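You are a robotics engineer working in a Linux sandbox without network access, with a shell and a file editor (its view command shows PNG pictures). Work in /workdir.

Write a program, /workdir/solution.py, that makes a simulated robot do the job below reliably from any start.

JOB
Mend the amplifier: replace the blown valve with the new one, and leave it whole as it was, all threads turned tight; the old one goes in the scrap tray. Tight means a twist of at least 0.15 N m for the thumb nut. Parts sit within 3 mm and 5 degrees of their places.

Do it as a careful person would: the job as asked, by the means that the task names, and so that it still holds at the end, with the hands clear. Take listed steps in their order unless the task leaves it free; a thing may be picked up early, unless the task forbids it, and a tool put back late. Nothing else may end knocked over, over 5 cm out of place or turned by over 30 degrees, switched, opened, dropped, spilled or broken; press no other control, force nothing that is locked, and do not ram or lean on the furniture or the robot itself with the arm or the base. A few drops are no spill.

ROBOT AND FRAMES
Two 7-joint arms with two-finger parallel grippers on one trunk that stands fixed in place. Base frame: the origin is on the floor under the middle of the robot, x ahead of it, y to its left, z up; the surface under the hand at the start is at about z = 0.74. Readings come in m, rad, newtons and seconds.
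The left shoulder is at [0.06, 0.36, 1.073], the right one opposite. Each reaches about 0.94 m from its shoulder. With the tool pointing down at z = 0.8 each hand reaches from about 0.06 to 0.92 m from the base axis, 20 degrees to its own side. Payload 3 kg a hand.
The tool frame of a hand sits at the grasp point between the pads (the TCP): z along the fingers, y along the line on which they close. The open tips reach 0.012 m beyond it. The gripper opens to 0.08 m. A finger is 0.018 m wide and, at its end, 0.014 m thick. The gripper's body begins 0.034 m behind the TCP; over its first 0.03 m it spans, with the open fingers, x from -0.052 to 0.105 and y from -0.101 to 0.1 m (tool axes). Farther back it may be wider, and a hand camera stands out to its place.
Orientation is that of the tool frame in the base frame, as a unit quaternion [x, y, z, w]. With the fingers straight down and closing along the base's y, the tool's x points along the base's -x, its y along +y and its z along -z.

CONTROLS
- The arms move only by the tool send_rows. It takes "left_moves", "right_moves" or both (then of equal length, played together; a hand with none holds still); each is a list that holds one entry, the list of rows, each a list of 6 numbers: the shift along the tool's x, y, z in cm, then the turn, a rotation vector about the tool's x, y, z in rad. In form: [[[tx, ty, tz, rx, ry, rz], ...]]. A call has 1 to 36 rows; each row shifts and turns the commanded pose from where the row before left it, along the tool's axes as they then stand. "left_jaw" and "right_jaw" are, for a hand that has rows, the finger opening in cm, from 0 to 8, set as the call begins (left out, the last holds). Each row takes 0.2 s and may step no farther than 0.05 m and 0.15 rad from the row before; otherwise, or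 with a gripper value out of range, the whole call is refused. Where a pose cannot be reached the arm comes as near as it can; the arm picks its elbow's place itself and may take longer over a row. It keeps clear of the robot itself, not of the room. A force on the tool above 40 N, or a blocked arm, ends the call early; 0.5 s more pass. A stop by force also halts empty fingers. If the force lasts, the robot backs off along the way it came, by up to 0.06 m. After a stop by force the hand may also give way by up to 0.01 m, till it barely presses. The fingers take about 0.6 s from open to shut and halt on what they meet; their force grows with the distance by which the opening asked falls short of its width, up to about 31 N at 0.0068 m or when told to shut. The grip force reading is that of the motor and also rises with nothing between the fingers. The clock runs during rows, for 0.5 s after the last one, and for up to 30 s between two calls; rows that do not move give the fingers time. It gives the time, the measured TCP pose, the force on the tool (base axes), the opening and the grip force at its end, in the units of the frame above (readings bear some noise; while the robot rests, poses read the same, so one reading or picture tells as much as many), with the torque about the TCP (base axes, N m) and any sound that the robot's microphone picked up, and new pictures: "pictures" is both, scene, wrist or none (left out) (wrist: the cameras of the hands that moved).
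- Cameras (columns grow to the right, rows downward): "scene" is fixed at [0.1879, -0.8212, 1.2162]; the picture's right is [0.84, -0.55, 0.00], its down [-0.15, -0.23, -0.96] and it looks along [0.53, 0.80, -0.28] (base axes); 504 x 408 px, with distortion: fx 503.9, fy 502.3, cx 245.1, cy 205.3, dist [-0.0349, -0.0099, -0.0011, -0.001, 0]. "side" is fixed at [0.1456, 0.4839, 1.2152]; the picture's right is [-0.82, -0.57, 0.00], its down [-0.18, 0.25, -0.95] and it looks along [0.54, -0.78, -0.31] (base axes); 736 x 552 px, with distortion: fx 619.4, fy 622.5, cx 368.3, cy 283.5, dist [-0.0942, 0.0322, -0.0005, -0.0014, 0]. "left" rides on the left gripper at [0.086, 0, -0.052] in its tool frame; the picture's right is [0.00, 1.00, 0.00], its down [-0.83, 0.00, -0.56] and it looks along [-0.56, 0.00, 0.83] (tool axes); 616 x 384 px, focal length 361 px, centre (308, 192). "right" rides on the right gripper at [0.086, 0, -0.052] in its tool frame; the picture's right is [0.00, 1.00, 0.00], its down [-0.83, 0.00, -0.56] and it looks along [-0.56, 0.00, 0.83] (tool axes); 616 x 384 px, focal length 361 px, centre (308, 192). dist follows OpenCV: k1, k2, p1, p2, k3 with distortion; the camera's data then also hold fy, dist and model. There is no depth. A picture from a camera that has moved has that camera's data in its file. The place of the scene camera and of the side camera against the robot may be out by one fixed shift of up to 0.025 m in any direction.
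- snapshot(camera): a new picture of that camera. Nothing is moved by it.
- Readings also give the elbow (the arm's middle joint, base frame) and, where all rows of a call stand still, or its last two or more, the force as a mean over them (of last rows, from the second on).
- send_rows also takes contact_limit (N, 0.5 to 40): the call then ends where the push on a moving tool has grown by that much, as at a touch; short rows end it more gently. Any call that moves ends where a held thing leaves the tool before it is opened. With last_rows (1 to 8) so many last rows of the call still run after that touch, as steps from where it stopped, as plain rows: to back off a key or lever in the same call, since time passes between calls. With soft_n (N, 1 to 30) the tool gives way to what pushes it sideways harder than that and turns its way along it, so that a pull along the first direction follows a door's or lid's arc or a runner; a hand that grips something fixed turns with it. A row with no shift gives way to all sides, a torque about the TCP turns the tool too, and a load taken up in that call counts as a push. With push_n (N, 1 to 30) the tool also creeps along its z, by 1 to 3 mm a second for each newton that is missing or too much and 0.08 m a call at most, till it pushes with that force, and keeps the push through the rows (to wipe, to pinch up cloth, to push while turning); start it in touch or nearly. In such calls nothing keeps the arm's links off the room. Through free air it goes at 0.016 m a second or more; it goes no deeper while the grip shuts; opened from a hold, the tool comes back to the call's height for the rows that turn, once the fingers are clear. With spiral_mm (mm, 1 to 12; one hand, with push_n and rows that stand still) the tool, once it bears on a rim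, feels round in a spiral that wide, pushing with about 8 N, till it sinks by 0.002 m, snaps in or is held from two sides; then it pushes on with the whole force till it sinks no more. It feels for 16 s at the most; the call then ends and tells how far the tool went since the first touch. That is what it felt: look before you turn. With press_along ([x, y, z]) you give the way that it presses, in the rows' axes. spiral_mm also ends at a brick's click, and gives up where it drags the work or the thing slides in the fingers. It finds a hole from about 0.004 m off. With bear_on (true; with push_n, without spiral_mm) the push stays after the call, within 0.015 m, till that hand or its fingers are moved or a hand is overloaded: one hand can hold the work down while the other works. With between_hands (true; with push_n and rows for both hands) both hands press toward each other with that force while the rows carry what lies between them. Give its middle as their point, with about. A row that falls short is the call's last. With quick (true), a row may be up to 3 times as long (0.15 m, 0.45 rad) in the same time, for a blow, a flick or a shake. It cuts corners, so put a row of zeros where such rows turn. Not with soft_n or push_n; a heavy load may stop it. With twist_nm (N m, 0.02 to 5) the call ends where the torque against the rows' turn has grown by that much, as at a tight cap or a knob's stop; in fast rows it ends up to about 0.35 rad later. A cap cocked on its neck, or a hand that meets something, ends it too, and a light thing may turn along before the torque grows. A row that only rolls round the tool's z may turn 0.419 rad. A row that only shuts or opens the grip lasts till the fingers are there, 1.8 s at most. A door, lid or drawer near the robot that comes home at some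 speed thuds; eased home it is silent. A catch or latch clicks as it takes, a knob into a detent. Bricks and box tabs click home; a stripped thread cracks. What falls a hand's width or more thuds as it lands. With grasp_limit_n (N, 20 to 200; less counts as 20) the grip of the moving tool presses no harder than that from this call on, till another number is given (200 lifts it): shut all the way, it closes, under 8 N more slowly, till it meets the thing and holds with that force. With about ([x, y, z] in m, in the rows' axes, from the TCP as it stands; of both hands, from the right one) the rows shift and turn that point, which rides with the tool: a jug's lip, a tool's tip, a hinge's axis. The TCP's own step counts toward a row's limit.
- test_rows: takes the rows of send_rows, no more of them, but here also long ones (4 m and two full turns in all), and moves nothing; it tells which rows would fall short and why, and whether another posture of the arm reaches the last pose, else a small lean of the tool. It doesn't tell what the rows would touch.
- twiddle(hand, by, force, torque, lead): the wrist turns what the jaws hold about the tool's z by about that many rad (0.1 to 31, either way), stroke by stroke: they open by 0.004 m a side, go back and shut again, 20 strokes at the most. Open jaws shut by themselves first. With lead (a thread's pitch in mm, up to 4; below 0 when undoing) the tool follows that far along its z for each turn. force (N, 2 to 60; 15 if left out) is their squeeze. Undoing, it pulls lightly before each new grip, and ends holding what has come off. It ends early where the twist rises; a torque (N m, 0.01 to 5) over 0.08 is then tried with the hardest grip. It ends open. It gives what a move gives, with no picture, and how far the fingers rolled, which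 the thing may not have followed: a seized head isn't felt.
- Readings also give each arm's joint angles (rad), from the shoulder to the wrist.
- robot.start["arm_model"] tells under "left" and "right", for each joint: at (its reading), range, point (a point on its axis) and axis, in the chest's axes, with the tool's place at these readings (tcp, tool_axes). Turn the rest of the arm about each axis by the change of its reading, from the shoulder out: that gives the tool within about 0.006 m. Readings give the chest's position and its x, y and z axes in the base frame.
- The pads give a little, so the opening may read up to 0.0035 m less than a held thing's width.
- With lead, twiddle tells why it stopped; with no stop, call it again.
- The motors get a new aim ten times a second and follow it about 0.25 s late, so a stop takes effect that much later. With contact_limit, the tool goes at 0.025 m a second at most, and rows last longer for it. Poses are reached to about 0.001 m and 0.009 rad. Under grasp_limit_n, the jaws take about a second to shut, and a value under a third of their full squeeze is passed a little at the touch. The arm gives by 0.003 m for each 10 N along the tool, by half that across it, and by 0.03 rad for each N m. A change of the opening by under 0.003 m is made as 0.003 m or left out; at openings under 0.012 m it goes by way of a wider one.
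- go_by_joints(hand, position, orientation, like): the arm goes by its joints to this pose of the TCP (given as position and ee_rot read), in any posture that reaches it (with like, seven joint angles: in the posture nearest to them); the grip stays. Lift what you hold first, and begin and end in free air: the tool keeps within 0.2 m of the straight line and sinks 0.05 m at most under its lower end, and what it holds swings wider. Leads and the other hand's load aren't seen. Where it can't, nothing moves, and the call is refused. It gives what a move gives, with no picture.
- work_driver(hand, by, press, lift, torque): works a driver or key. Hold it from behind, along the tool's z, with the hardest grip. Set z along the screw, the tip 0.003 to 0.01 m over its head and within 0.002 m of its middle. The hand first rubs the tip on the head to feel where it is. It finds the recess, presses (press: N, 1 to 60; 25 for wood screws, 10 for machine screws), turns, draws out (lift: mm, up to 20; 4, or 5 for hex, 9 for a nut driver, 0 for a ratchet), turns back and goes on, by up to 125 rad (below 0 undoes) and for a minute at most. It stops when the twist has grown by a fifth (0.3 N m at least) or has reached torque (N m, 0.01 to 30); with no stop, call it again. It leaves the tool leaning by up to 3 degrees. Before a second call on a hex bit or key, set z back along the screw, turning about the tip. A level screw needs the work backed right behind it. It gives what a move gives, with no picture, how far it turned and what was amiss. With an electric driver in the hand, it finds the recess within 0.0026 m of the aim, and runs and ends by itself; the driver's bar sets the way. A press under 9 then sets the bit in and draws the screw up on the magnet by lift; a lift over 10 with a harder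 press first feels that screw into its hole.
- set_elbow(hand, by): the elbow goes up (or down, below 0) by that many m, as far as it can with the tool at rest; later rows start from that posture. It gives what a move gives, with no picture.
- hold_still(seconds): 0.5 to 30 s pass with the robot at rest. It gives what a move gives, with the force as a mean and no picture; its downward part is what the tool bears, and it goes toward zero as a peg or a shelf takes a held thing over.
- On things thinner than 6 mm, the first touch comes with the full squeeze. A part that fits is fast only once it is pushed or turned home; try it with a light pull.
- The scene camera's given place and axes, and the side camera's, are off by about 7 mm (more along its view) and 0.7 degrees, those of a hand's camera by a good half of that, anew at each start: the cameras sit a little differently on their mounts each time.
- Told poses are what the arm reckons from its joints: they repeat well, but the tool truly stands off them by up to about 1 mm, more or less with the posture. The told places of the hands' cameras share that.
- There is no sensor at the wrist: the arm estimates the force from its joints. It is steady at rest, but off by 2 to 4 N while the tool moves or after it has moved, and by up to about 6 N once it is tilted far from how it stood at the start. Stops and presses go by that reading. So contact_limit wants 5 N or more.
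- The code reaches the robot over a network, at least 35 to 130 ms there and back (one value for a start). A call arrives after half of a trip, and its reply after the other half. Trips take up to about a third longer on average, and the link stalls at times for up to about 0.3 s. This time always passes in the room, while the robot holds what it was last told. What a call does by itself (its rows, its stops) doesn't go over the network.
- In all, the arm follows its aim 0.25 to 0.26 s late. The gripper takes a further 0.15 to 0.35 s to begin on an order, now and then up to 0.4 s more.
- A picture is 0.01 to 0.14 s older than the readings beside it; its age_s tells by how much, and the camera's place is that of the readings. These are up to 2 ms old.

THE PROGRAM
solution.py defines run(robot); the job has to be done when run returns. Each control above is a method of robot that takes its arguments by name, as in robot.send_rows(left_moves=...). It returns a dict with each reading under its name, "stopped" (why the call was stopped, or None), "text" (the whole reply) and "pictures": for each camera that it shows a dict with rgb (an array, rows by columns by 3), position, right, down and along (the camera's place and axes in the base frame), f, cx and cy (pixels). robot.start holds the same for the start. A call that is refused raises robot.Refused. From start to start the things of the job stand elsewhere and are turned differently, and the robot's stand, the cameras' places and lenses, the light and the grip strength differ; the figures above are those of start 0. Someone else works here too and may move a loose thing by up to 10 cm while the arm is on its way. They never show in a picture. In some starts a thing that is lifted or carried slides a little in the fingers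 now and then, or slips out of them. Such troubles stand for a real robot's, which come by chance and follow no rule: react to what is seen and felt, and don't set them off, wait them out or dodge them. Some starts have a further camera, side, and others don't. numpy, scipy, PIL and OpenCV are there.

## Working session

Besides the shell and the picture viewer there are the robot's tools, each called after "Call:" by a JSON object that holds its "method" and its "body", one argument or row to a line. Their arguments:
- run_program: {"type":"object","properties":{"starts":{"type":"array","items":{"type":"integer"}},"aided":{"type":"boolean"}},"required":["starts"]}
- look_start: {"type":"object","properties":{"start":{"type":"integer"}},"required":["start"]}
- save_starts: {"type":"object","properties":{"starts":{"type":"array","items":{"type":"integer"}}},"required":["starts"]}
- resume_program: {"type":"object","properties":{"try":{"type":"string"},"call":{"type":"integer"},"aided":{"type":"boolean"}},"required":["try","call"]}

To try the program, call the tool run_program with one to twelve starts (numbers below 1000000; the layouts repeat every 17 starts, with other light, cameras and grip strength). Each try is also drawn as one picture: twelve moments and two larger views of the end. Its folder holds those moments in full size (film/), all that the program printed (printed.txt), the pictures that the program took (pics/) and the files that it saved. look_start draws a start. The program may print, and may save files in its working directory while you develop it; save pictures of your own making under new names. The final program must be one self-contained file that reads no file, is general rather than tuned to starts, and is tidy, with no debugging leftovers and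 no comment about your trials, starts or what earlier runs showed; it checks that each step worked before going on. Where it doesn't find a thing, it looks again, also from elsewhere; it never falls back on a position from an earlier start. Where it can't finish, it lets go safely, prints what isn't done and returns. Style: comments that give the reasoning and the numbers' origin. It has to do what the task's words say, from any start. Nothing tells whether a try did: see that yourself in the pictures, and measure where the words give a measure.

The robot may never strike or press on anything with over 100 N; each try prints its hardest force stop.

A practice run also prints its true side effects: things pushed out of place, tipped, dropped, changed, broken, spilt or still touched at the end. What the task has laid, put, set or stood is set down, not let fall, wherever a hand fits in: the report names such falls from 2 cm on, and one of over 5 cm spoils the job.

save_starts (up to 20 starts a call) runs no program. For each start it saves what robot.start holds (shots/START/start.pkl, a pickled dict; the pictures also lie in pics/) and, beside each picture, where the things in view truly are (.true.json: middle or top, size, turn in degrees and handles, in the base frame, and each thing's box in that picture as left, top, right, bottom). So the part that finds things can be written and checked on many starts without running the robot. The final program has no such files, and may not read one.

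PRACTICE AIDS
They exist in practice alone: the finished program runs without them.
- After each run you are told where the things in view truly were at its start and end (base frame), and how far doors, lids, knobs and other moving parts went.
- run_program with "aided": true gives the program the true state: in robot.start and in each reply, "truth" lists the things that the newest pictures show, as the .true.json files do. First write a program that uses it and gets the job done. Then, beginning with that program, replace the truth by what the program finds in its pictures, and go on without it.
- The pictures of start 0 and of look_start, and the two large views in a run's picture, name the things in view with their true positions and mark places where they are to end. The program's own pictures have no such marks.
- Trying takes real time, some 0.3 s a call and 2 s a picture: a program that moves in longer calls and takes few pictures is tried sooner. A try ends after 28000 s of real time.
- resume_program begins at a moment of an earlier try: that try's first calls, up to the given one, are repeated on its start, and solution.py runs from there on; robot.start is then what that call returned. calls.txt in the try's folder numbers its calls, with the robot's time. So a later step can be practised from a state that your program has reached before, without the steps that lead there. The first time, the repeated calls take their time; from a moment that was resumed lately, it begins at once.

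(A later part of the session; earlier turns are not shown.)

```bash
cd /workdir; sed -n 400,850p main.py
```

```text
FRAME = np.vstack([on_front(np.linspace(-0.12, 0.12, 9), [0.049]),
                   on_front((-0.137, -0.13, 0.13, 0.137), (0.024, 0.04))])


def panel_edges(_eye):
    """The panel's upper edge, and the sides of the chassis' top as far back as the cage's middle."""
    sides = [(x, y, CHASSIS_TOP) for x in np.linspace(FRONT + 0.004, 0, 10) for y in (-0.134, 0.134)]
    upper = on_front(np.linspace(-0.12, 0.12, 30), [0.043])
    return np.vstack([upper, sides]), np.repeat(np.eye(3)[[1, 0]], (len(upper), len(sides)), 0)


def search_panel(views, was):
    """The amplifier's frame by its panel, within 0.12 m and 30 degrees of where it was, or None."""
    colours = [red(view) for view in views]
    shifts = np.array(list(itertools.product(np.arange(-0.12, 0.121, 0.003), repeat=2))) @ np.eye(3)[:2]

    def redness(points):
        moved = points + shifts[:, None]
        return np.mean([view.sample(colour, view.project(moved)) for view, colour in zip(views, colours)], (0, 2))

    guesses = []
    for pose in map(was.turned, np.radians(np.arange(-30, 31, 2))):
        score = redness(pose(PANEL)) - redness(pose(FRAME))
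        guesses.append((score.max(), Pose(pose.p + shifts[score.argmax()], pose.R)))
    score, guess = max(guesses, key=lambda g: g[0])
    for view in views:  # with redness stressed, the chassis' edge 3 pixels off is not taken for the panel's
        view.rgb = np.dstack([view.rgb, 400 * ramp(view.rg - view.gb, 0, 0.6)])
    pose = fit(views, panel_edges, guess, (0.005, 0.005, 0, 0, 0, 0.05), reaches=(6, 4, 3, 2))
    pose.score = score
    return pose if score > 0.4 and pose.support > 0.65 else None


def dome_light(view, valve):
    """The middling brightness of a valve's top; a mirror's few highlights do not count."""
    spots = np.vstack([circle(d) for d in (0.006, 0.012, 0.018)])
    return float(np.median(view.sample(view.light, view.project(valve(DOME) + spots @ view.camera.R.T[:2]))))


def upright_valve(view, guess):
    return fit([view], valve_edges, guess, (0.005, 0.005, 0, 0, 0, 0), reaches=(8, 5, 3, 2))


def search_spare(view, centre, radius):
    """Holders in which a valve with a dark top stands."""
    found = []
    for holder in search(view, HOLDER, at(centre, BENCH), radius, count=8):
        valve = upright_valve(view, holder.level(SPARE_FOOT))
        wood = np.median(view.sample(view.light, view.project(holder(HOLDER.points * [0.85, 0.85, 1]))))
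        if valve.support > 0.5 and apart(valve.p, holder.p) < 0.008 and dome_light(view, valve) < 0.7 * wood:
            valve.score = holder.score * valve.support
            found.append(valve)
    return sorted(found, key=lambda pose: -pose.score)


def mark_yaw(view, valve):
    """The valve's yaw by the white stripe on its base (0: stripe towards -x), or None."""
    eye = view.camera.p - valve.p
    a = math.atan2(eye[1], eye[0]) + np.radians(np.arange(-75, 76))
    ring = valve.p + BASE_R * np.stack([np.cos(a), np.sin(a), 0 * a], 1)
    rings = [ring + z * UP for z in (0.018, 0.021, 0.024, 0.027)]
    # The stripe, 14 degrees wide, runs up the whole base, which a glint does not.
    light = np.min(view.sample(view.light, view.project(np.array(rings))), 0)
    flank = np.maximum(light[:-30], light[30:])
    i = int(np.argmax((light[15:-15] + 5) / (flank + 5)))
    if light[i + 15] + 5 < 1.2 * (flank[i] + 5):
        return None
    weight = np.maximum(light[i:i + 31] - (light[i + 15] + flank[i]) / 2, 0)
    return wrap(float(weight @ a[i:i + 31] / weight.sum()) + PI)


def bare_bench(view, X, Y):
    """Which cells of the bench's plane lie in a wide, even, bright stretch with nothing on it."""
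    image = cv2.GaussianBlur(view.rgb, (0, 0), 2)  # wide enough to wipe out the wood's grain
    logs, grey = np.log(image + 25), image.mean(2)
    slope = np.sqrt((cv2.Sobel(logs, -1, 1, 0) ** 2 + cv2.Sobel(logs, -1, 0, 1) ** 2).max(2)) / 8
    even = (slope < 0.022) & (grey > 0.4 * np.percentile(grey, 80))  # the floor is far darker
    even = cv2.erode(even * view.usable, np.ones((3, 3)))
    cells = view.sample(even, view.project(np.stack([X, Y, np.full_like(X, BENCH)], -1))) > 0.99
    cells = cv2.morphologyEx(cells.astype(np.uint8), cv2.MORPH_OPEN, np.ones((4, 4), np.uint8))
    _, labels, stats, _ = cv2.connectedComponentsWithStats(cells, connectivity=4)
    wide = stats[:, cv2.CC_STAT_AREA] * (X[1, 0] - X[0, 0]) ** 2 > 0.008  # more than a loose thing's top
    return wide[labels] & (labels > 0)


# ---------------------------------------------------------------------------- moving

# The gripper as boxes in the tool's frame: its body, the camera and the plug opposite, and the wrist.
GRIPPER = np.array([[(-0.028, -0.102, -0.10), (0.028, 0.102, -0.034)],
                    [(-0.052, -0.025, -0.11), (0.105, 0.025, -0.036)],
                    [(-0.050, -0.050, -0.28), (0.050, 0.050, -0.100)]])


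class Hand:
    """One arm: straight moves to absolute poses, moves till touch, and its camera."""

    def __init__(self, robot, readings, name):
        self.robot, self.readings, self.name = robot, readings, name
        self.side = 1 if name == "left" else -1
        self.shoulder = (0.06, 0.36 * self.side)
        self.rest = tool((0.3, 0.62 * self.side, 1.15), 0)
        self.aim = self.pose  # rows count from the commanded pose, so it is kept track of
        self.mount = np.zeros(6)  # the camera's error on its mount
        self.amp = None  # the amplifier's frame as this arm reckons it
        self.panel = None  # where this camera sees the panel in that frame
        self.load = None

    def read(self, key):
        return self.readings[f"{self.name}_{key}"]

    @property
    def pose(self):
        return Pose(self.read("position"), Rotation.from_quat(self.read("ee_rot")).as_matrix())

    def call(self, control, **arguments):
        reply = getattr(self.robot, control)(**arguments)
        self.readings.update(reply)
        return reply

    def look(self, past_load=True):
        view = View(self.call("snapshot", camera=self.name)["pictures"][self.name], self.mount)
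        half = self.read("opening") / 2
        for side in (1, -1):
            finger = itertools.product((-0.012, 0.012), (side * (half - 0.001), side * (half + 0.026)), (-0.03, 0.013))
            view.hide(self.pose(list(finger)))
        if self.load and past_load:
            view.hide((self.pose @ self.load.held)(self.load.solid))
        return view

    def distance(self, p):
        return apart(p, self.shoulder)

    def reaches(self, p):
        return NEAR - 0.03 < self.distance(p) < REACH + 0.03

    def bearing(self, p):
        return math.atan2(p[1] - self.shoulder[1], p[0] - self.shoulder[0])

    def easy_yaw(self, p):
        """The tool's yaw at which the last joint stands in its middle."""
        return self.bearing(p) + self.side * WRIST_MIDDLE

    def send(self, rows, jaw=None, free=False, **options):
        """Play rows; free says that nothing is touched, so the measured pose tells the aim."""
        if jaw is not None:
            options[f"{self.name}_jaw"] = 100 * jaw
        for first in range(0, len(rows), 36):
            batch, start = np.array(rows[first:first + 36], float), self.aim
            for row in batch:
                self.aim = self.aim.nudged(row * [0.01, 0.01, 0.01, 1, 1, 1])
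            reply = self.call("send_rows", **{f"{self.name}_moves": [batch.tolist()]}, **options)
            pose, way = self.pose, self.aim.p - start.p
            if "row's line" in (reply["stopped"] or "") and way @ way > 1e-12:
                self.aim = Pose(start.p + way * (way @ (pose.p - start.p)) / (way @ way), self.aim.R)
            elif reply["stopped"] or "push_n" in options:
                self.aim = pose
            elif free:  # small differences are mostly the joints' friction, large ones a row that fell short
                shift, twist = self.aim.inv()(pose.p), self.aim.turn_to(pose)
                self.aim = self.aim.nudged(np.r_[shift * (1 if np.linalg.norm(shift) > 0.003 else 0.4),
                                                 twist * (1 if np.linalg.norm(twist) > 0.025 else 0.4)])
            if self.load and self.read("opening") < self.load.width - 0.005:
                part, self.load = self.load, None
                part.pose, part.lost = self.pose @ part.held, True
                raise Slipped(f"the {part.name} slipped out of the fingers")
            if reply["stopped"]:
                break
        return reply

    @staticmethod
    def line(start, goal, step):
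        twist, way = start.turn_to(goal), goal.p - start.p
        n = max(1, math.ceil(max(np.linalg.norm(way) / step, np.linalg.norm(twist) / 0.145)))
        return [np.r_[100 * way @ start.R @ turn(twist * i / n) / n, twist / n] for i in range(n)]

    @staticmethod
    def rolls(angle):
        n = math.ceil(abs(angle) / 0.41)
        return [[0, 0, 0, 0, 0, angle / n] for _ in range(n)]

    def routes(self, goal, step):
        """Ways to a pose; an upright tool may turn either way round, the wrist's easier way first."""
        start, change = self.aim, wrap(goal.yaw - self.aim.yaw)
        if abs(change) < 0.3 or max(start.tilt, goal.tilt) > 0.3:
            yield self.line(start, goal, step)
        if max(start.tilt, goal.tilt) > 0.3:
            return
        swing = self.easy_yaw(goal.p) - self.easy_yaw(start.p)
        wrist = self.read("joint angles")[6] - WRIST_MIDDLE
        most = min(2.5, 0.14 * np.linalg.norm(goal.p - start.p) / step)
        for angle in sorted(change + 2 * PI * np.arange(-1, 2), key=lambda a: abs(wrist + self.side * (a - swing)))[:2]:
            rest = angle - np.clip(angle, -most, most)
            yield self.rolls(-rest) + self.line(start @ Pose(R=rz(-rest)), goal, step)
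            yield self.line(start, goal @ Pose(R=rz(rest)), step) + self.rolls(-rest)

    def in_reach(self, rows):
        rows = np.array(rows[:36], float).tolist()
        return "every row is in reach" in self.robot.test_rows(**{f"{self.name}_moves": [rows]})["text"]

    def route(self, goal, step=0.045):
        return next((rows for rows in self.routes(goal, step) if len(rows) < 3 or self.in_reach(rows)), None)

    def swing(self, goal):
        """Go by the joints, into the posture that has the elbow straight up.

        Along rows the elbow drifts till a joint meets its end, and the arm's errors drift with it.
        """
        wrist = WRIST_MIDDLE + self.side * wrap(goal.yaw - self.easy_yaw(goal.p))
        with contextlib.suppress(self.robot.Refused):  # rows may still get there
            self.call("go_by_joints", hand=self.name, position=goal.p.tolist(),
                      orientation=Rotation.from_matrix(goal.R).as_quat().tolist(),
                      like=[-self.side * self.bearing(goal.p), 0.2, 0, 1.8, 0, 1.5, wrist])
            self.aim = self.pose

    def move(self, goal, step=0.045, jaw=None, exact=False):
        """Go through free air and make sure of arriving; exact takes out the last half millimetre."""
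        stopped = self.send(self.route(goal, step) or next(self.routes(goal, step)), jaw, free=True)["stopped"]
        for _ in range(3):
            off, askew = np.linalg.norm(goal.p - self.pose.p), np.linalg.norm(self.pose.turn_to(goal))
            there = off < (0.0005 if exact else 0.003) and askew < (0.005 if exact else 0.03)
            if there or stopped or np.linalg.norm(self.read("ft_force")) > 15:  # the reading's error stays under 10 N
                break
            if exact:
                self.aim = self.pose
            stopped = self.send(next(self.routes(goal, step)), free=True)["stopped"]
        if stopped or np.linalg.norm(goal.p - self.pose.p) > 0.004 or np.linalg.norm(self.pose.turn_to(goal)) > 0.05:
            raise Trouble(f"the {self.name} hand did not get to {goal.p.round(3)}: {stopped or 'out of reach'}")

    def travel(self, goal, jaw=None, exact=False, via=None):
        """Up, across over the tallest thing (the cage's handle, 0.2 m) with 2 cm to spare, and down.

        A load goes in straight lines where it can; a way by the joints may sag by 5 cm, so it starts higher.
        """
        safe = BENCH + 0.22 + (self.load.hang if self.load else 0.012)
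        if apart(goal.p, self.aim.p) > 0.02 or np.linalg.norm(self.aim.turn_to(goal)) > 0.2:
            high, top = safe + 0.04, goal.level(max(safe, goal.p[2]))
            self.rise(safe if self.load else high)
            if via is not None:
                self.move(Pose(at(via, safe), self.aim.R))
            if not (self.load and self.route(top)):
                self.rise(high)
                self.swing(goal.level(max(high, goal.p[2])))
            self.move(top, jaw=jaw)
            if goal.p[2] >= safe and not exact:
                return
        if goal.p[2] < self.aim.p[2] - 0.005 and goal.p[2] < safe:
            if self.lower(goal, step=0.01, limit=10) > 0.005:
                self.move(self.aim.level(safe), 0.02)
                raise Trouble(f"something is in the way at {goal.p.round(3)}")
        self.move(goal, 0.02, jaw, exact)

    def rise(self, z):
        if self.aim.p[2] < z - 0.004:
            self.move(self.aim.level(z), 0.03)

    def lower(self, goal, beyond=0.0, step=0.002, limit=6):
        """Go down to a pose, or by beyond past it, till a touch; tells how far above it that ends.

        The force reading wanders by some 4 N in motion, so an early stop is tried once more.
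        """
        for _ in range(2):
            stopped = self.send(self.line(self.aim, goal.raised(-beyond), step), contact_limit=limit)["stopped"]
            if not stopped or self.pose.p[2] - goal.p[2] < 0.003:
                break
            self.send(self.line(self.aim, self.aim.raised(0.002), step))
        return self.pose.p[2] - goal.p[2]

    def shift(self, height):
        return self.send(self.line(self.aim, self.aim.raised(height), 0.002))

    def push(self, force, seconds=2.0, **options):
        return self.send([[0] * 6] * round(seconds / 0.2), push_n=force, **options)

    def grip(self, opening):
        self.send([[0] * 6], opening)
        return self.read("opening")

    def clearance(self, pose, opening, points):
        """How far the gripper and the wrist stay from the points, at this pose and with the fingers this wide."""
        fingers = np.array([[(-0.01, y - 0.008, -0.034), (0.01, y + 0.008, 0.012)]
                            for y in (-opening / 2 - 0.008, opening / 2 + 0.008)])
        local, elbow = pose.inv()(points), pose.inv()(at(self.shoulder, ELBOW_HEIGHT))
        gaps = [np.linalg.norm(local - np.clip(local, low, high), axis=1) for low, high in [*GRIPPER, *fingers]]
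        # The last joint but one is a drum that lies crosswise on the elbow's side (its place: from arm_model).
        x, y, z = (local @ rz(math.atan2(elbow[1], elbow[0])) - [0.088, 0, -0.207]).T
        gaps.append(np.hypot(np.maximum(np.hypot(x, z) - 0.052, 0), np.maximum(abs(y) - 0.12, 0)))
        return np.min(gaps, initial=1.0)


# ---------------------------------------------------------------------------- the job

class Part:
    """A thing of the job: how it looks, how it is gripped, and where it is."""

    def __init__(self, name, face, solid, grip=0.0, width=0.0, yaws=(), edges=None, clear=0.025):
        self.name, self.face, self.solid = name, face, solid
        self.held_edges = edges
        self.width, self.jaw = width, width + 0.02
        self.grips = [tool((0, 0, grip), yaw) for yaw in yaws]  # the tool's poses against it
        self.top = solid[:, 2].max()
        self.hang = max(grip, 0.012)  # how far it, or the finger tips, reach below the TCP
        self.clear = clear  # the lift that frees it from its seat
        self.pose = None  # where it stands
        self.held = None  # its pose in the tool's frame
        self.seat = None  # where it belongs, in the amplifier's frame
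        self.spot = None  # where it waits
        self.seated = False
        self.risen = 0.0  # how far up its thread a nut is
        self.lost = False

    @property
    def edges(self):
        """Those that show while it is held."""
        return self.held_edges or self.face.edges


def nut(name):
    part = Part(name, NUT, block(0.025, 0.025, 0.014), NUT.height, 0.024, np.arange(24) * PI / 12)
    part.jaw = 0.037  # narrow, for one that has come to lie close to something
    return part


def valve(name):
    # The glass has flats 22.5 degrees apart; gripped across two of them it does not twist.
    # On a diagonal the gripper clears the studs, and no stud hides the valve from the camera.
    return Part(name, None, block(0.03, 0.03, 0.092), 0.075, 0.0275, np.radians([45, -45, 135, -135]), valve_edges)


# The chassis, the transformers behind the cage, and the three studs.
AMPLIFIER = np.vstack([block(0.158, 0.268, CHASSIS_TOP, (0.038, 0)), block(0.065, 0.18, 0.133, (0.077, 0)),
                       block(0.006, 0.006, 0.158), *(block(0.006, 0.006, 0.185, (0, y)) for y in (-STUD_Y, STUD_Y))])
CELL = 0.005  # of the bench's map


def least_under(field, solid, yaw):
    """For each cell of a map, its least value under a solid that stands there at this yaw."""
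    foot = np.zeros((61, 61), np.uint8)
    foot[tuple(np.round(Pose(R=rz(yaw))(solid)[:, :2] / CELL).astype(int).T + 30)] = 1
    return cv2.erode(field.astype(np.float32), foot, borderValue=0)


class Job:
    def __init__(self, robot):
        # The last two come from a picture of which nothing can be made.
        self.failures = (Trouble, Slipped, robot.Refused, np.linalg.LinAlgError, cv2.error)
        readings = dict(robot.start)
        self.hands = [Hand(robot, readings, name) for name in ("left", "right")]
        self.active = self.hands[0]
        self.cage_nuts = [nut("right cage nut"), nut("left cage nut")]
        self.retainer_nut = nut("retainer's nut")
        self.cage = Part("cage", CAGE, np.vstack([block(0.066, 0.236, 0.125), block(0.014, 0.066, 0.149)]),
                         0.140, 0.014, (PI / 2, -PI / 2), held_cage_edges, clear=0.145)
        self.retainer = Part("retainer", RETAINER, block(0.034, 0.132, 0.008), 0.0125, 0.034, (PI / 2, -PI / 2))
        self.old, self.good, self.spare = valve("blown valve"), valve("good valve"), valve("new valve")
        walls = [at(p, z) for p in np.vstack([outline(0.13, 0.11, step=0.007), outline(0.12, 0.1, 0.008, step=0.007)])
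                 for z in np.linspace(0.005, TRAY.height, 4)]
        self.tray = Part("scrap tray", TRAY, np.vstack([block(0.13, 0.11, 0), walls]))
        self.holder = Part("valve holder", HOLDER, block(0.07, 0.07, HOLDER.height))
        self.nuts = [*self.cage_nuts, self.retainer_nut]
        self.parts = [*self.nuts, self.cage, self.retainer, self.old, self.good, self.spare, self.tray, self.holder]
        for part, y, z in ((self.cage_nuts[0], -STUD_Y, CAGE_TOP), (self.cage_nuts[1], STUD_Y, CAGE_TOP),
                           (self.cage, 0, CHASSIS_TOP), (self.retainer, 0, RETAINER_SEAT),
                           (self.retainer_nut, 0, RETAINER_SEAT + RETAINER.height),
                           (self.old, -SOCKET_Y, VALVE_SEAT), (self.good, SOCKET_Y, VALVE_SEAT)):
            part.seat, part.seated = Pose((0, y, z)), True
        self.amp = None
        self.X, self.Y = np.meshgrid(np.arange(0.2, 0.9, CELL), np.arange(-0.7, 0.7, CELL), indexing="ij")
        self.bare = np.zeros(self.X.shape, bool)
        self.inland = None  # each cell's distance from the bench's edge
        self.clutter = np.zeros((0, 3))
        self.doubts = []  # what is not sure to be done, but does not keep the amplifier from being closed

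    # -- hands

    def use(self, hand):
        """One hand works at a time; the other waits out at its side."""
        for other in self.hands:
            if other is not hand and apart(other.pose.p, other.rest.p) > 0.02:
                other.travel(other.rest)
        self.active = hand
        return hand

    def nearest(self, *places):
        """Of the hands whose camera has been measured, the one that has to stretch least."""
        return min((hand for hand in self.hands if hand.amp), key=lambda hand: max(map(hand.distance, places)))

    def obstacles(self, *but):
        return np.vstack([self.amp(AMPLIFIER)] + [p.pose(p.solid) for p in self.parts if p.pose and p not in but])

    @staticmethod
    def grip_room(hand, grip, part, points):
        """The gripper's clearance in a grip from above; what lies under its tips is not in the way."""
        near = (points[:, 2] > grip.p[2] - 0.011) & (np.hypot(*(points - grip.p).T[:2]) < 0.2 + 0.2 * grip.tilt)
        return hand.clearance(grip, part.jaw, points[near])

    def choose_grip(self, hand, part, *poses):
        """The grip that is clear of things at these poses of the part, the first above all, and easy on the wrist."""
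        known = self.obstacles(part)

        def merit(grip):
            grips = [pose @ grip for pose in poses]
            sure, unsure = ([min(0.012, self.grip_room(hand, g, part, points)) for g in grips]
                            for points in (known, self.clutter))
            strain = max(abs(wrap(g.yaw - hand.easy_yaw(g.p))) for g in grips)
            return 2 * (sure[0] + min(sure)) + 0.5 * (unsure[0] + min(unsure)) - 0.001 * strain - 0.01 * (strain > 2.6)

        return max(part.grips, key=merit)

    # -- the bench and the amplifier

    def survey(self):
        """Find the amplifier by its two cage nuts, the tray, the spare, and bare bench."""
        best = {}
        for places in (((0.58, 0.17), (0.28, 0.22)), ((0.48, 0.0), (0.66, 0.3)), ((0.45, 0.45), (0.68, 0.1))):
            for hand, (x, y) in itertools.product(self.hands, places):
                self.use(hand).travel(tool((x, y * hand.side, 1.17), 0), jaw=0.08)
                view = hand.look()
                self.bare |= bare_bench(view, self.X, self.Y)
                middle = at((x + 0.15, y * hand.side), BENCH)
                for key, found in (("amplifier", self.search_amp(view, middle, 0.35)),
                                   ("tray", [t for t in search(view, TRAY, middle, 0.35) if t.score > 0.55]),
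                                   ("spare", search_spare(view, middle, 0.35))):
                    if found and (key not in best or found[0].score > best[key].score):
                        best[key] = found[0]
            if len(best) == 3:
                self.amp, self.tray.pose, self.spare.pose = best["amplifier"], best["tray"], best["spare"]
                self.holder.pose = self.spare.pose.level(BENCH)
                return
        raise Trouble(f"of the amplifier, the tray and the spare, only these are to be seen: {sorted(best)}")

    @staticmethod
    def amp_frame(a, b):
        """From the two cage nuts; the front is the side that faces the robot."""
        a, b = sorted((a, b), key=lambda p: p[1])
        return Pose(at((a + b) / 2, BENCH), rz(math.atan2(a[0] - b[0], b[1] - a[1])))

    def search_amp(self, view, centre, radius):
        """Pairs of nuts that lie as far apart as the studs, on a dark plate; a red panel speaks for them."""
        found = []
        for a, b in itertools.combinations(search(view, NUT, at(centre, BENCH + CAGE_TOP), radius, count=8), 2):
            amp = self.amp_frame(a.p, b.p)
            plate = view.project(amp(np.c_[outline(0.03, 0.15), np.full(180, CAGE_TOP)]))
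            amp.score = a.score + b.score + view.sample(red(view), view.project(amp(PANEL))).mean()
            if abs(apart(a.p, b.p) - 2 * STUD_Y) < 0.015 and view.sample(dark_grey(view), plate).mean() > 0.4:
                found.append(amp)
        return sorted(found, key=lambda pose: -pose.score)

    def calibrate(self, hand):
        """Measure how the camera sits on the hand, and with that where the studs are.

        The camera is some 4 mm and 0.4 degrees off its told place, more along its view, and a
        nut's hole forgives 1 mm. Seen with the hand rolled to all sides, a nut stays put only
        with the true mounting.
```

```bash
cd /workdir; sed -n 850,1280p main.py
```

```text
        with the true mounting.
        """
        top = BENCH + CAGE_TOP + NUT.height
        tops = np.array([at(self.amp(part.seat.p), top) for part in self.cage_nuts])
        sightings = []

        def misses(x):
            out = [x[:6] / [0.003, 0.003, 0.008, 0.006, 0.006, 0.006], [(apart(x[6:], x[8:]) - 2 * STUD_Y) / 0.0005]]
            for view, i, pixel in sightings:
                view.camera = view.told.nudged(x[:6])
                out.append((view.project(at(x[6 + 2 * i:], top)) - pixel) / 0.5)
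            return np.concatenate(out)

        def sight(pose):
            """Add a picture and solve anew; gives the middling miss in pixels."""
            with contextlib.suppress(Trouble):  # a picture from as near as the arm gets will do
                hand.travel(pose, jaw=0.08)
            view = hand.look()
            for i, p in enumerate(tops):
                for found in search(view, NUT, p - NUT.height * UP, 0.025, count=1):
                    found = fit([view], NUT.edges, found, (0.005, 0.005, 0.01, 0, 0, 0))
                    if found.support > 0.7:
                        sightings.append((view, i, view.project(found(NUT.height * UP))))
            if not sightings:
                raise Trouble("the cage's nuts are not where they were seen")
            x = least_squares(misses, np.r_[hand.mount, tops[:, :2].ravel()], x_scale=0.001, loss="soft_l1").x
            hand.mount, tops[:, :2] = x[:6], x[6:].reshape(2, 2)
            return 0.5 * np.median(abs(misses(x)[7:]))

        self.use(hand)
        for swing, distance in ((0, 0.26), (0.8, 0.26), (-0.8, 0.26), (0, 0.18)):
            miss = sight(watching(tops.mean(0), self.amp.yaw + swing, distance))
        for p, swing in itertools.product(tops, (-2.1, -0.7, 0.7, 2.1)):
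            if hand.distance(p) < REACH:
                miss = sight(tool(p + 0.045 * UP, hand.easy_yaw(p) + swing))
        if len(sightings) < 8 or miss > 1 or abs(apart(*tops) - 2 * STUD_Y) > 0.003:
            raise Trouble(f"the {hand.name} camera's pictures of the nuts do not agree")
        hand.amp = self.amp_frame(*tops)
        panel = self.see_panel(hand)
        hand.panel = panel and hand.amp.inv() @ panel

    def see_panel(self, hand):
        views = list(self.views(hand, hand.amp((FRONT, 0, 0.03)), hand.amp.yaw, ((0.3, 0.36, 0.8), (-0.3, 0.36, 0.8))))
        return search_panel(views, hand.amp) if len(views) == 2 else None

    def follow_amp(self, hand):
        """If the amplifier has been shifted, shift all that is known of it likewise."""
        panel = hand.panel and self.see_panel(hand)
        motion = panel and panel @ (hand.amp @ hand.panel).inv()
        if motion and max(apart(p, motion(p)) for p in hand.amp(PANEL)) > 0.002:  # less may be the pictures' noise
            for owner in (self, *self.hands):
                owner.amp = owner.amp and motion @ owner.amp
            for part in self.parts:
                if part.seated:
                    part.pose = motion @ part.pose

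    def map_bench(self):
        """Tell the bench from the drop before it; what stands on it unknown may be 0.11 m tall."""
        # Behind its edge all is bench, and a gap of up to 0.2 m in that edge is a thing on it.
        bench = np.maximum.accumulate(cv2.morphologyEx(self.bare.astype(np.uint8), cv2.MORPH_CLOSE, np.ones((1, 41))))
        self.inland = cv2.distanceTransform(bench, cv2.DIST_L2, 5) * CELL
        # Where things stand so thick that no bench shows, it is taken to run on as before the amplifier.
        bench = bench | bench[:, self.cells(self.amp.p[None])[1]]
        unknown = bench * ~self.bare * (self.distances(self.obstacles()) > 0.04)
        # Blurred, a mere line such as the joint between two benches is up to 3 cm wide.
        unknown = cv2.morphologyEx(unknown, cv2.MORPH_OPEN, np.ones((7, 7)))[::3, ::3] > 0
        x, y = self.X[::3, ::3][unknown], self.Y[::3, ::3][unknown]
        self.clutter = np.vstack([np.c_[x, y, np.full(len(x), BENCH + z)] for z in (0.03, 0.07, 0.11)])

    def cells(self, points):
        cells = np.round((points[:, :2] - [self.X[0, 0], self.Y[0, 0]]) / CELL).astype(int)
        return tuple(np.clip(cells, 0, np.array(self.X.shape) - 1).T)

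    def distances(self, points):
        """Each cell's level distance from the nearest of the points."""
        empty = np.ones(self.X.shape, np.uint8)
        empty[self.cells(points)] = 0
        return cv2.distanceTransform(empty, cv2.DIST_L2, 5) * CELL

    def free_spot(self, part, holder=None):
        """Bare bench near a part's seat, in reach, away from the edge, and with room for the gripper."""
        home = self.amp(part.seat.p)
        waiting = [other for other in self.parts if other.spot and other is not part]
        # The cage is off the amplifier only while its own nuts lie still, so it is not in the gripper's way there.
        solids = [o.solid * [1, 1, 0] if o is self.cage and part in self.cage_nuts else o.solid for o in waiting]
        points = np.vstack([self.obstacles(part), self.clutter, *(o.spot(solid) for o, solid in zip(waiting, solids))])
        room = np.minimum(cv2.distanceTransform(self.bare.astype(np.uint8), cv2.DIST_L2, 5) * CELL, self.inland - 0.03)
        room = np.minimum(room, self.distances(points) - 0.005)
        if part is self.cage:  # so tall a thing must leave the gripper's half width free round the others
            others = [self.tray.pose.p, self.spare.pose.p, *(o.spot.p for o in waiting if o not in self.cage_nuts)]
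            room = np.minimum(room, self.distances(np.array(others)) - 0.105)
        ranges = {hand: np.hypot(self.X - hand.shoulder[0], self.Y - hand.shoulder[1]) for hand in self.hands}
        fitters = [self.nearest(home), *(hand for hand in self.hands if hand.amp and hand.distance(home) < REACH)]
        stretch = np.maximum(np.min([ranges[hand] for hand in fitters], 0), ranges.get(holder, 0))
        cramp = np.minimum(*ranges.values())
        open_ = (cramp > NEAR) & (stretch < REACH + 0.025 * (part is not self.cage))
        tall = self.distances(points[points[:, 2] > BENCH + 0.045])  # from what reaches up to the gripper's body
        body = block(0.2, 0.056, 0) if part is self.retainer else block(0.08, 0.08, 0)
        choices = []
        for yaw in self.amp.yaw + (np.arange(-1, 3) * PI / 4 if part.face.period else np.zeros(1)):
            margin = least_under(room, part.solid, yaw)
            merit = np.minimum(margin, 0.025) - 0.1 * np.hypot(self.X - home[0], self.Y - home[1]) - 0.002 * abs(yaw)
            # Someone may move it farther off, or nearer, or up to something tall.
            merit -= 0.5 * np.maximum(np.maximum(stretch - REACH, NEAR - cramp) + 0.07, 0)
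            merit -= 0.3 * np.maximum(0.08 - least_under(tall, body, yaw), 0) * (part is not self.cage)
            merit += 0.2 * np.minimum(self.inland, 0.15) * (part in self.nuts)  # a nut that slips may roll
            fits = open_ & (margin > 0.005) & (tall > 0.055)
            choices += [(merit[i, j], self.X[i, j], self.Y[i, j], yaw) for i, j in 2 * np.argwhere(fits[::2, ::2])]
        best = None
        for merit, x, y, yaw in sorted(choices, reverse=True):
            if best and merit < best.merit:
                break
            spot = Pose((x, y, BENCH), rz(yaw))
            hand = holder or self.nearest(spot.p, home)
            grips = part.grips[::3 if part in self.nuts else 1]
            free = np.array([self.grip_room(hand, spot @ grip, part, points) > 0.01 for grip in grips])
            # A nut is best gripped twice, crosswise.
            spot.merit = merit - 0.05 * (part in self.nuts and not any(free & np.roll(free, len(free) // 4)))
            if any(free) and (not best or spot.merit > best.merit):
                best = spot
        if not best:
            raise Trouble(f"there is no room for the {part.name}")
        return best

    def plan_spots(self):
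        """Whichever part chooses first may crowd out the others, so several orders are compared."""
        plans = []
        for order in itertools.permutations(([self.cage], [self.retainer], self.nuts)):
            for part in self.parts:
                part.spot = None
            with contextlib.suppress(Trouble):
                # The retainer and its nut choose once more, since they have to reckon with the cage's spot.
                for part in itertools.chain(*order, [self.retainer, self.retainer_nut]):
                    part.spot = self.free_spot(part)
                plans.append({part: part.spot for part in self.parts if part.spot})
        if not plans:
            raise Trouble("there is no room on the bench for the parts")
        for part, spot in max(plans, key=lambda plan: sum(spot.merit for spot in plan.values())).items():
            part.spot = spot

    def carry(self, hand, goal):
        """Take a load to a pose by a way that stays over the bench, so that a slip cannot end on the floor."""
        def over_bench(a, b):
            return self.inland[self.cells(np.linspace(a[:2], b[:2], 20))].min() > 0.04

        start, via = hand.aim.p, None
        if not over_bench(start, goal.p):
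            corners = sorted(zip(self.X[::4, ::4].flat, self.Y[::4, ::4].flat),
                             key=lambda p: apart(start, p) + apart(p, goal.p))
            via = next((p for p in corners[:400] if over_bench(start, p) and over_bench(p, goal.p)), None)
        hand.travel(goal, via=via)

    def prepare(self):
        self.survey()
        near, far = sorted(self.hands, key=lambda hand: hand.distance(self.amp.p))
        self.calibrate(near)
        self.amp = near.amp
        for part in self.parts:
            if part.seated:
                part.pose = self.amp @ part.seat
        if min(far.distance(part.pose.p) for part in self.cage_nuts) < REACH:
            with contextlib.suppress(Trouble):  # the nearer hand may well do it alone
                self.calibrate(far)
        self.map_bench()
        self.plan_spots()

    # -- finding a part

    def sight(self, view, part, radius):
        """The part's pose in a picture, within radius of where it was, or None."""
        was = part.pose
        if not part.face:
            found = search_spare(view, was.p, radius) if part is self.spare and was.p[2] < BENCH + 0.03 else []
            found += [f for f in [upright_valve(view, was)] if f.support > 0.55]  # the hand may shade the holder
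            return Pose(found[0].p, was.R) if found else None
        if part.face.period:
            return search_oblong(view, part.face, was, radius)
        found = self.search_part(view, part, was.p, radius)
        if found:
            part.face = found[0].face
        return found[0] if found else None

    def search_part(self, view, part, centre, radius):
        """Which way up a loose nut lies is only sure from close by, where it is looked at last."""
        if part not in self.nuts:
            return search(view, part.face, centre, radius)
        found = [pose for face in ((NUT,) if part.seated else (NUT, UPTURNED))
                 for pose in search(view, face, centre, radius) if not self.is_other_nut(part, pose)]
        return sorted(found, key=lambda pose: 0.07 * (pose.face is UPTURNED) - pose.support)

    def is_other_nut(self, part, pose):
        return part in self.nuts and any(n is not part and apart(pose.p, n.pose.p) < 0.015 for n in self.nuts)

    def watch(self, hand, target, yaw, distance, slant=None):
        """A picture of the target from this far, or from as much farther as keeps the gripper clear."""
        points = np.vstack([self.obstacles(), self.clutter])
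        slant = slant or (0.36 if hand.load else 0.59)  # a load covers the picture's middle
        while hand.clearance(watching(target, yaw, distance, slant), 0.08, points) < 0.02:
            distance += 0.02
        hand.travel(watching(target, yaw, distance, slant), jaw=None if hand.load else 0.08)
        return hand.look()

    def views(self, hand, target, yaw, stands):
        """Pictures from those of the stands (a swing round the target, a distance) that are in reach."""
        for swing, *stand in stands:
            with contextlib.suppress(Trouble):
                yield self.watch(hand, target, yaw + swing, *stand)

    def locate(self, hand, part, yaw):
        """Look where the part was; failing that from higher up, and then from other sides."""
        stands = (0, 0.33), *((swing, 0.4) for swing in (0, 1.2, -1.2, 2.4, -2.4))
        radii = 0.04, 0.16, 0.2, 0.2, 0.3, 0.3
        for view, radius in zip(self.views(hand, part.pose(part.top * UP), yaw, stands), radii):
            found = self.sight(view, part, radius)
            if found:
                part.pose = found
                return
        part.lost = part is not self.tray
        raise Trouble(f"the {part.name} is not to be found")

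    def triangulate(self, hand, part, target, distance, radius, heights):
        """The part's pose by pictures from three sides, wherever among these heights it stands, or None."""
        stands = [(swing, distance) for swing in (0, 0.9, -0.9, 1.8, -1.8, 2.7)]
        views = list(itertools.islice(self.views(hand, target, hand.easy_yaw(target), stands), 3))
        slopes = (0, 0.27, -0.27) if part is self.retainer else (0,)  # one of its ends may lie on the tray's rim
        guesses = []
        for centre in (at(target, z) for z in heights if views):
            if part.face:
                guesses += [(pose.face.edges, pose) for view in views
                            for pose in self.search_part(view, part, centre, radius)[:2]]
            else:
                guesses.append((valve_edges, Pose(centre)))
        play = 0.005, 0.005, 0.005, 0.05, 0.05, 0.05
        found = [fit(views, edges, pose @ Pose(R=turn([slope, 0, 0])), play, reaches=(8, 5, 3, 2))
                 for edges, pose in guesses for slope in slopes]
        found = [f for f in found if f.support > (part.face or NUT).proof and not self.is_other_nut(part, f)]
        return max(found, key=lambda f: f.support, default=None)

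    def find_fallen(self, hand, part):
        """Find a part that has slipped, at whatever height it came to rest."""
        was = part.pose
        heights = np.arange(BENCH, was.p[2] + 0.005, 0.008)
        for distance, radius in ((0.33, 0.08), (0.42, 0.25)):
            pose = self.triangulate(hand, part, at(was.p, BENCH + 0.05), distance, radius, heights)
            if pose and part in self.nuts:  # from afar, one that lies boss up passes for an upright one 4 mm lower
                pose = self.triangulate(hand, part, pose.p, 0.17, 0.012, pose.p[2] + 0.004 * np.arange(-1, 2)) or pose
            if pose:
                # The views give the height to 2 mm; what it may lie on gives it exactly.
                floors = BENCH + np.array([0, TRAY_FLOOR, CHASSIS_TOP, CAGE_TOP, part.seat.p[2]])
                floor = floors[abs(floors - pose.p[2]).argmin()]
                period = part.face.period if part.face else 0
                part.pose = Pose(at(pose.p, floor if abs(floor - pose.p[2]) < 0.003 else max(pose.p[2], BENCH)),
                                 rz(was.yaw + (wrap(pose.yaw - was.yaw, period) if period else 0)))
                if part is self.retainer and abs(pose.R[2, 1]) > 0.1:
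                    self.drag(hand, part, self.obstacles(part))
                    raise Trouble(f"the {part.name} lay aslant")
                # A nut that has dropped over its stud may have caught the thread.
                part.seated = part in self.nuts and np.linalg.norm(self.amp(part.seat(THREAD * UP)) - pose.p) < 0.004
                part.lost, part.risen = False, THREAD
                return
        raise Trouble(f"the {part.name} fell and is not to be found")

    # -- taking and putting

    def hand_for(self, part, goal):
        """The hand that holds a part, or else the one that best reaches it and its goal."""
        if self.active.load:
            return self.active
        if part.lost:
            self.find_fallen(self.use(self.nearest(part.pose.p, goal.p)), part)
        hand = self.nearest(part.pose.p, goal.p)
        if part.spot and not part.seated and not hand.reaches(part.pose.p):  # the other hand is to pass it on
            hand = next((other for other in self.hands if other.reaches(part.pose.p)), hand)
        return self.use(hand)

    def take(self, part, goal):
        """Get a part into a hand, from wherever it is by now; gives that hand."""
        hand = self.hand_for(part, goal)
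        if hand.load:
            return hand
        if not part.seated:
            self.fetch(hand, part, goal)
            if part.face is UPTURNED:
                self.turn_over(hand, part)
                raise Trouble(f"the {part.name} lay upside down")
            if part.spot and hand is not self.nearest(goal.p) and not (hand.amp and hand.reaches(goal.p)):
                part.spot = self.free_spot(part, hand)
                self.set_down(hand, part)
                raise Trouble(f"the {part.name} had to be passed on to the other hand")
        elif part in self.nuts:
            self.unscrew(hand, part)
        else:
            self.take_off_seat(hand, part)
        return hand

    def fetch(self, hand, part, goal):
        """Pick up a loose part, in a grip that also suits its goal."""
        for _ in range(4):
            self.locate(hand, part, (part.pose @ self.choose_grip(hand, part, part.pose)).yaw)
            if part is self.spare:
                self.read_mark(hand, part)
            grip = self.choose_grip(hand, part, part.pose, part.pose.turned(PI / 2) if part in self.nuts else goal)
            if self.make_room(hand, part, part.pose @ grip):
                continue
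            self.hover(hand, part, grip)
            found = self.sight(hand.look(), part, 0.012)
            if found:  # or else it has been moved meanwhile
                part.pose = found
                if self.close_on(hand, part, grip) and (part not in self.nuts or self.grip_across(hand, part, grip)):
                    return self.lift(hand, part)
        part.lost = True
        raise Trouble(f"could not pick up the {part.name}")

    def make_room(self, hand, part, grip):
        """Drag a flat part away from what keeps the gripper off it; tells whether it did.

        What is taken for clutter may be flat, or a shadow, so failing that the hand may go down there by feel.
        """
        known = self.obstacles(part)
        for points in (np.vstack([known, self.clutter]), known):
            room = self.grip_room(hand, grip, part, points)
            if room > 0.006:  # things are known to about 4 mm
                return False
            if part.top < 0.02 and self.drag(hand, part, points):
                return True
        if room <= 0:
            raise Trouble(f"there is no room for the gripper at the {part.name}")
        return False

    def drag(self, hand, part, points):
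        """Wipe a part along under the shut fingers, if there is a way to; rubber holds it better than the bench."""
        for press, way in self.drags(hand, part, points):
            hand.travel(press.raised(0.04), jaw=0, exact=True)
            if hand.lower(press, 0.004, limit=7) < 0.012:  # a sloping top is met early
                rows = [[0] * 6] * 6 + hand.line(hand.aim, hand.aim.shifted(way), 0.006)  # the push builds up first
                hand.send(rows, push_n=7, press_along=(-UP @ hand.aim.R).tolist())
                part.pose = part.pose.shifted(way)
            hand.move(hand.aim.raised(0.05), 0.015)
            return True
        return False

    def drags(self, hand, part, points):
        """Poses in which the shut fingers press on a part's top, each with a free way to where it can be gripped."""
        start = part.pose
        points = points[(points[:, 2] > start.p[2] + 0.002) & (np.hypot(*(points - start.p).T[:2]) < 0.4)]
        beside = KDTree(points[points[:, 2] < start.p[2] + part.top + 0.005, :2])
        spine = start(np.outer(np.linspace(-1, 1, 9), (0, part.face.radius - part.width / 2, 0)))[:, :2]
        # A hand that leans away from a tall thing presses with its tips' lower edge; the leans end
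        # where the camera (-0.5) or the plug (0.7) is 1 cm over the bench.
        presses = [tool(start(part.top * UP), yaw, lean) @ Pose((0.009 * np.sign(lean) + x, 0, -0.012))
                   for lean in (0, -0.25, 0.35, -0.5, 0.7) for x in (0, -0.005, 0.005)
                   for yaw in hand.easy_yaw(start.p) + np.array(sorted(range(-10, 11), key=abs)) * PI / 12]
        presses = [press for press in presses if hand.clearance(press, 0, points) > 0.002]
        for length, angle in itertools.product((0.045, 0.07, 0.1, 0.15), np.arange(24) * PI / 12):
            steps = np.linspace((0, 0, 0), rz(angle) @ (length, 0, 0), 9)
            gaps = [beside.query(spine + step[:2])[0].min() - part.width / 2 for step in steps]
            end = start.shifted(steps[-1])
            if min(gaps) < min(gaps[0] - 0.001, 0.004) or self.inland[self.cells(end.p[None])] < 0.04:
                continue  # it would run into something, or come near the bench's edge
            if hand.reaches(end.p) and any(self.grip_room(hand, end @ g, part, points) > 0.012 for g in part.grips):
                for press in presses:
                    if all(hand.clearance(press.shifted(step), 0, points) > 0.002 for step in steps[::-2]):
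                        yield press, steps[-1]

    def grip_across(self, hand, part, grip):
        """Take the nut anew from the side: the pads centre it to 0.3 mm, a picture along them only to 1.5 mm."""
        grip = grip.turned(PI / 2)
        if self.grip_room(hand, part.pose @ grip, part, self.obstacles(part)) < 0.004:
            return True
        self.release(hand, part, part.pose)
        self.hover(hand, part, grip)
        return self.close_on(hand, part, grip)

    def turn_over(self, giver, part):
        """Right a nut that is held boss up: the other hand takes it from its far side and stands it on the bench.

        The hands meet level and crosswise, midway between the shoulders, over the amplifier's
        front, and so high that the wrists (0.11 m thick) clear all that stands there.
        """
        taker = next(hand for hand in self.hands if hand is not giver)
        part.spot = self.free_spot(part, taker)
        meeting = np.array([self.amp.p[0] - 0.15, 0, BENCH + 0.35])
        starts = {hand: tool(meeting + [0, 0.22 * hand.side, 0], yaw) for hand, yaw in zip(self.hands, (0, PI / 2))}
        level = {hand: Pose(meeting, turn([-hand.side * PI / 2, 0, 0]) @ starts[hand].R) for hand in self.hands}
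        self.carry(giver, starts[giver])
        taker.travel(starts[taker], jaw=part.jaw)
        try:
            for hand in (giver, taker):
                hand.move(level[hand].ahead(-0.06 * (hand is taker)), exact=True)
            self.check_hold(giver, part)
            grip = Pose((giver.pose @ part.held).p, level[taker].R)
            taker.move(grip.ahead(-0.03), 0.01, exact=True)
            taker.send(taker.line(taker.aim, grip, 0.004), contact_limit=8)
            if abs(taker.grip(0) - part.width) > 0.003:
                taker.grip(part.jaw)
                raise Trouble(f"the other hand did not get hold of the {part.name}")
            giver.load, self.active, part.face = None, taker, NUT
            giver.grip(part.jaw)
            self.note_hold(taker, part, taker.pose @ part.grips[0].inv())
        finally:
            for hand in sorted(self.hands, key=lambda hand: bool(hand.load)):
                hand.move(hand.aim.ahead(-0.06), 0.015)
                hand.move(starts[hand])
        self.set_down(self.use(taker), part)

    def take_off_seat(self, hand, part):
        part.pose = Pose(hand.amp(part.seat.p), part.pose.R)
        grip = self.choose_grip(hand, part, part.pose)
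        self.hover(hand, part, grip)
        if not self.close_on(hand, part, grip):
            raise Trouble(f"could not take hold of the {part.name}")
        self.lift(hand, part)

    @staticmethod
    def hover(hand, part, grip):
        hand.travel(part.pose @ grip.level(part.top + 0.04), jaw=part.jaw)

    def close_on(self, hand, part, grip):
        """From just above the part: go down, shut the fingers, and tell whether they hold it."""
        grip = part.pose @ grip
        hand.move(grip.level(hand.aim.p[2]), jaw=part.jaw, exact=True)
        high = hand.lower(grip, step=0.008, limit=8)
        if high < 0.003 and abs(hand.grip(0) - part.width) < 0.003:
            # The pads have drawn it to their middle.
            part.pose = Pose(hand.pose(hand.pose.inv()(part.pose.p) * [1, 0, 1]), part.pose.R)
            return True
        if high > part.top:  # something unknown is under an end of the gripper, so it is to come another way
            ends = hand.pose([(0, 0.09, -0.034), (0, -0.09, -0.034), (0.09, 0, -0.034)])
            self.clutter = np.vstack([self.clutter, ends])
        hand.grip(part.jaw)
        hand.move(hand.aim.raised(0.05), 0.015)
```

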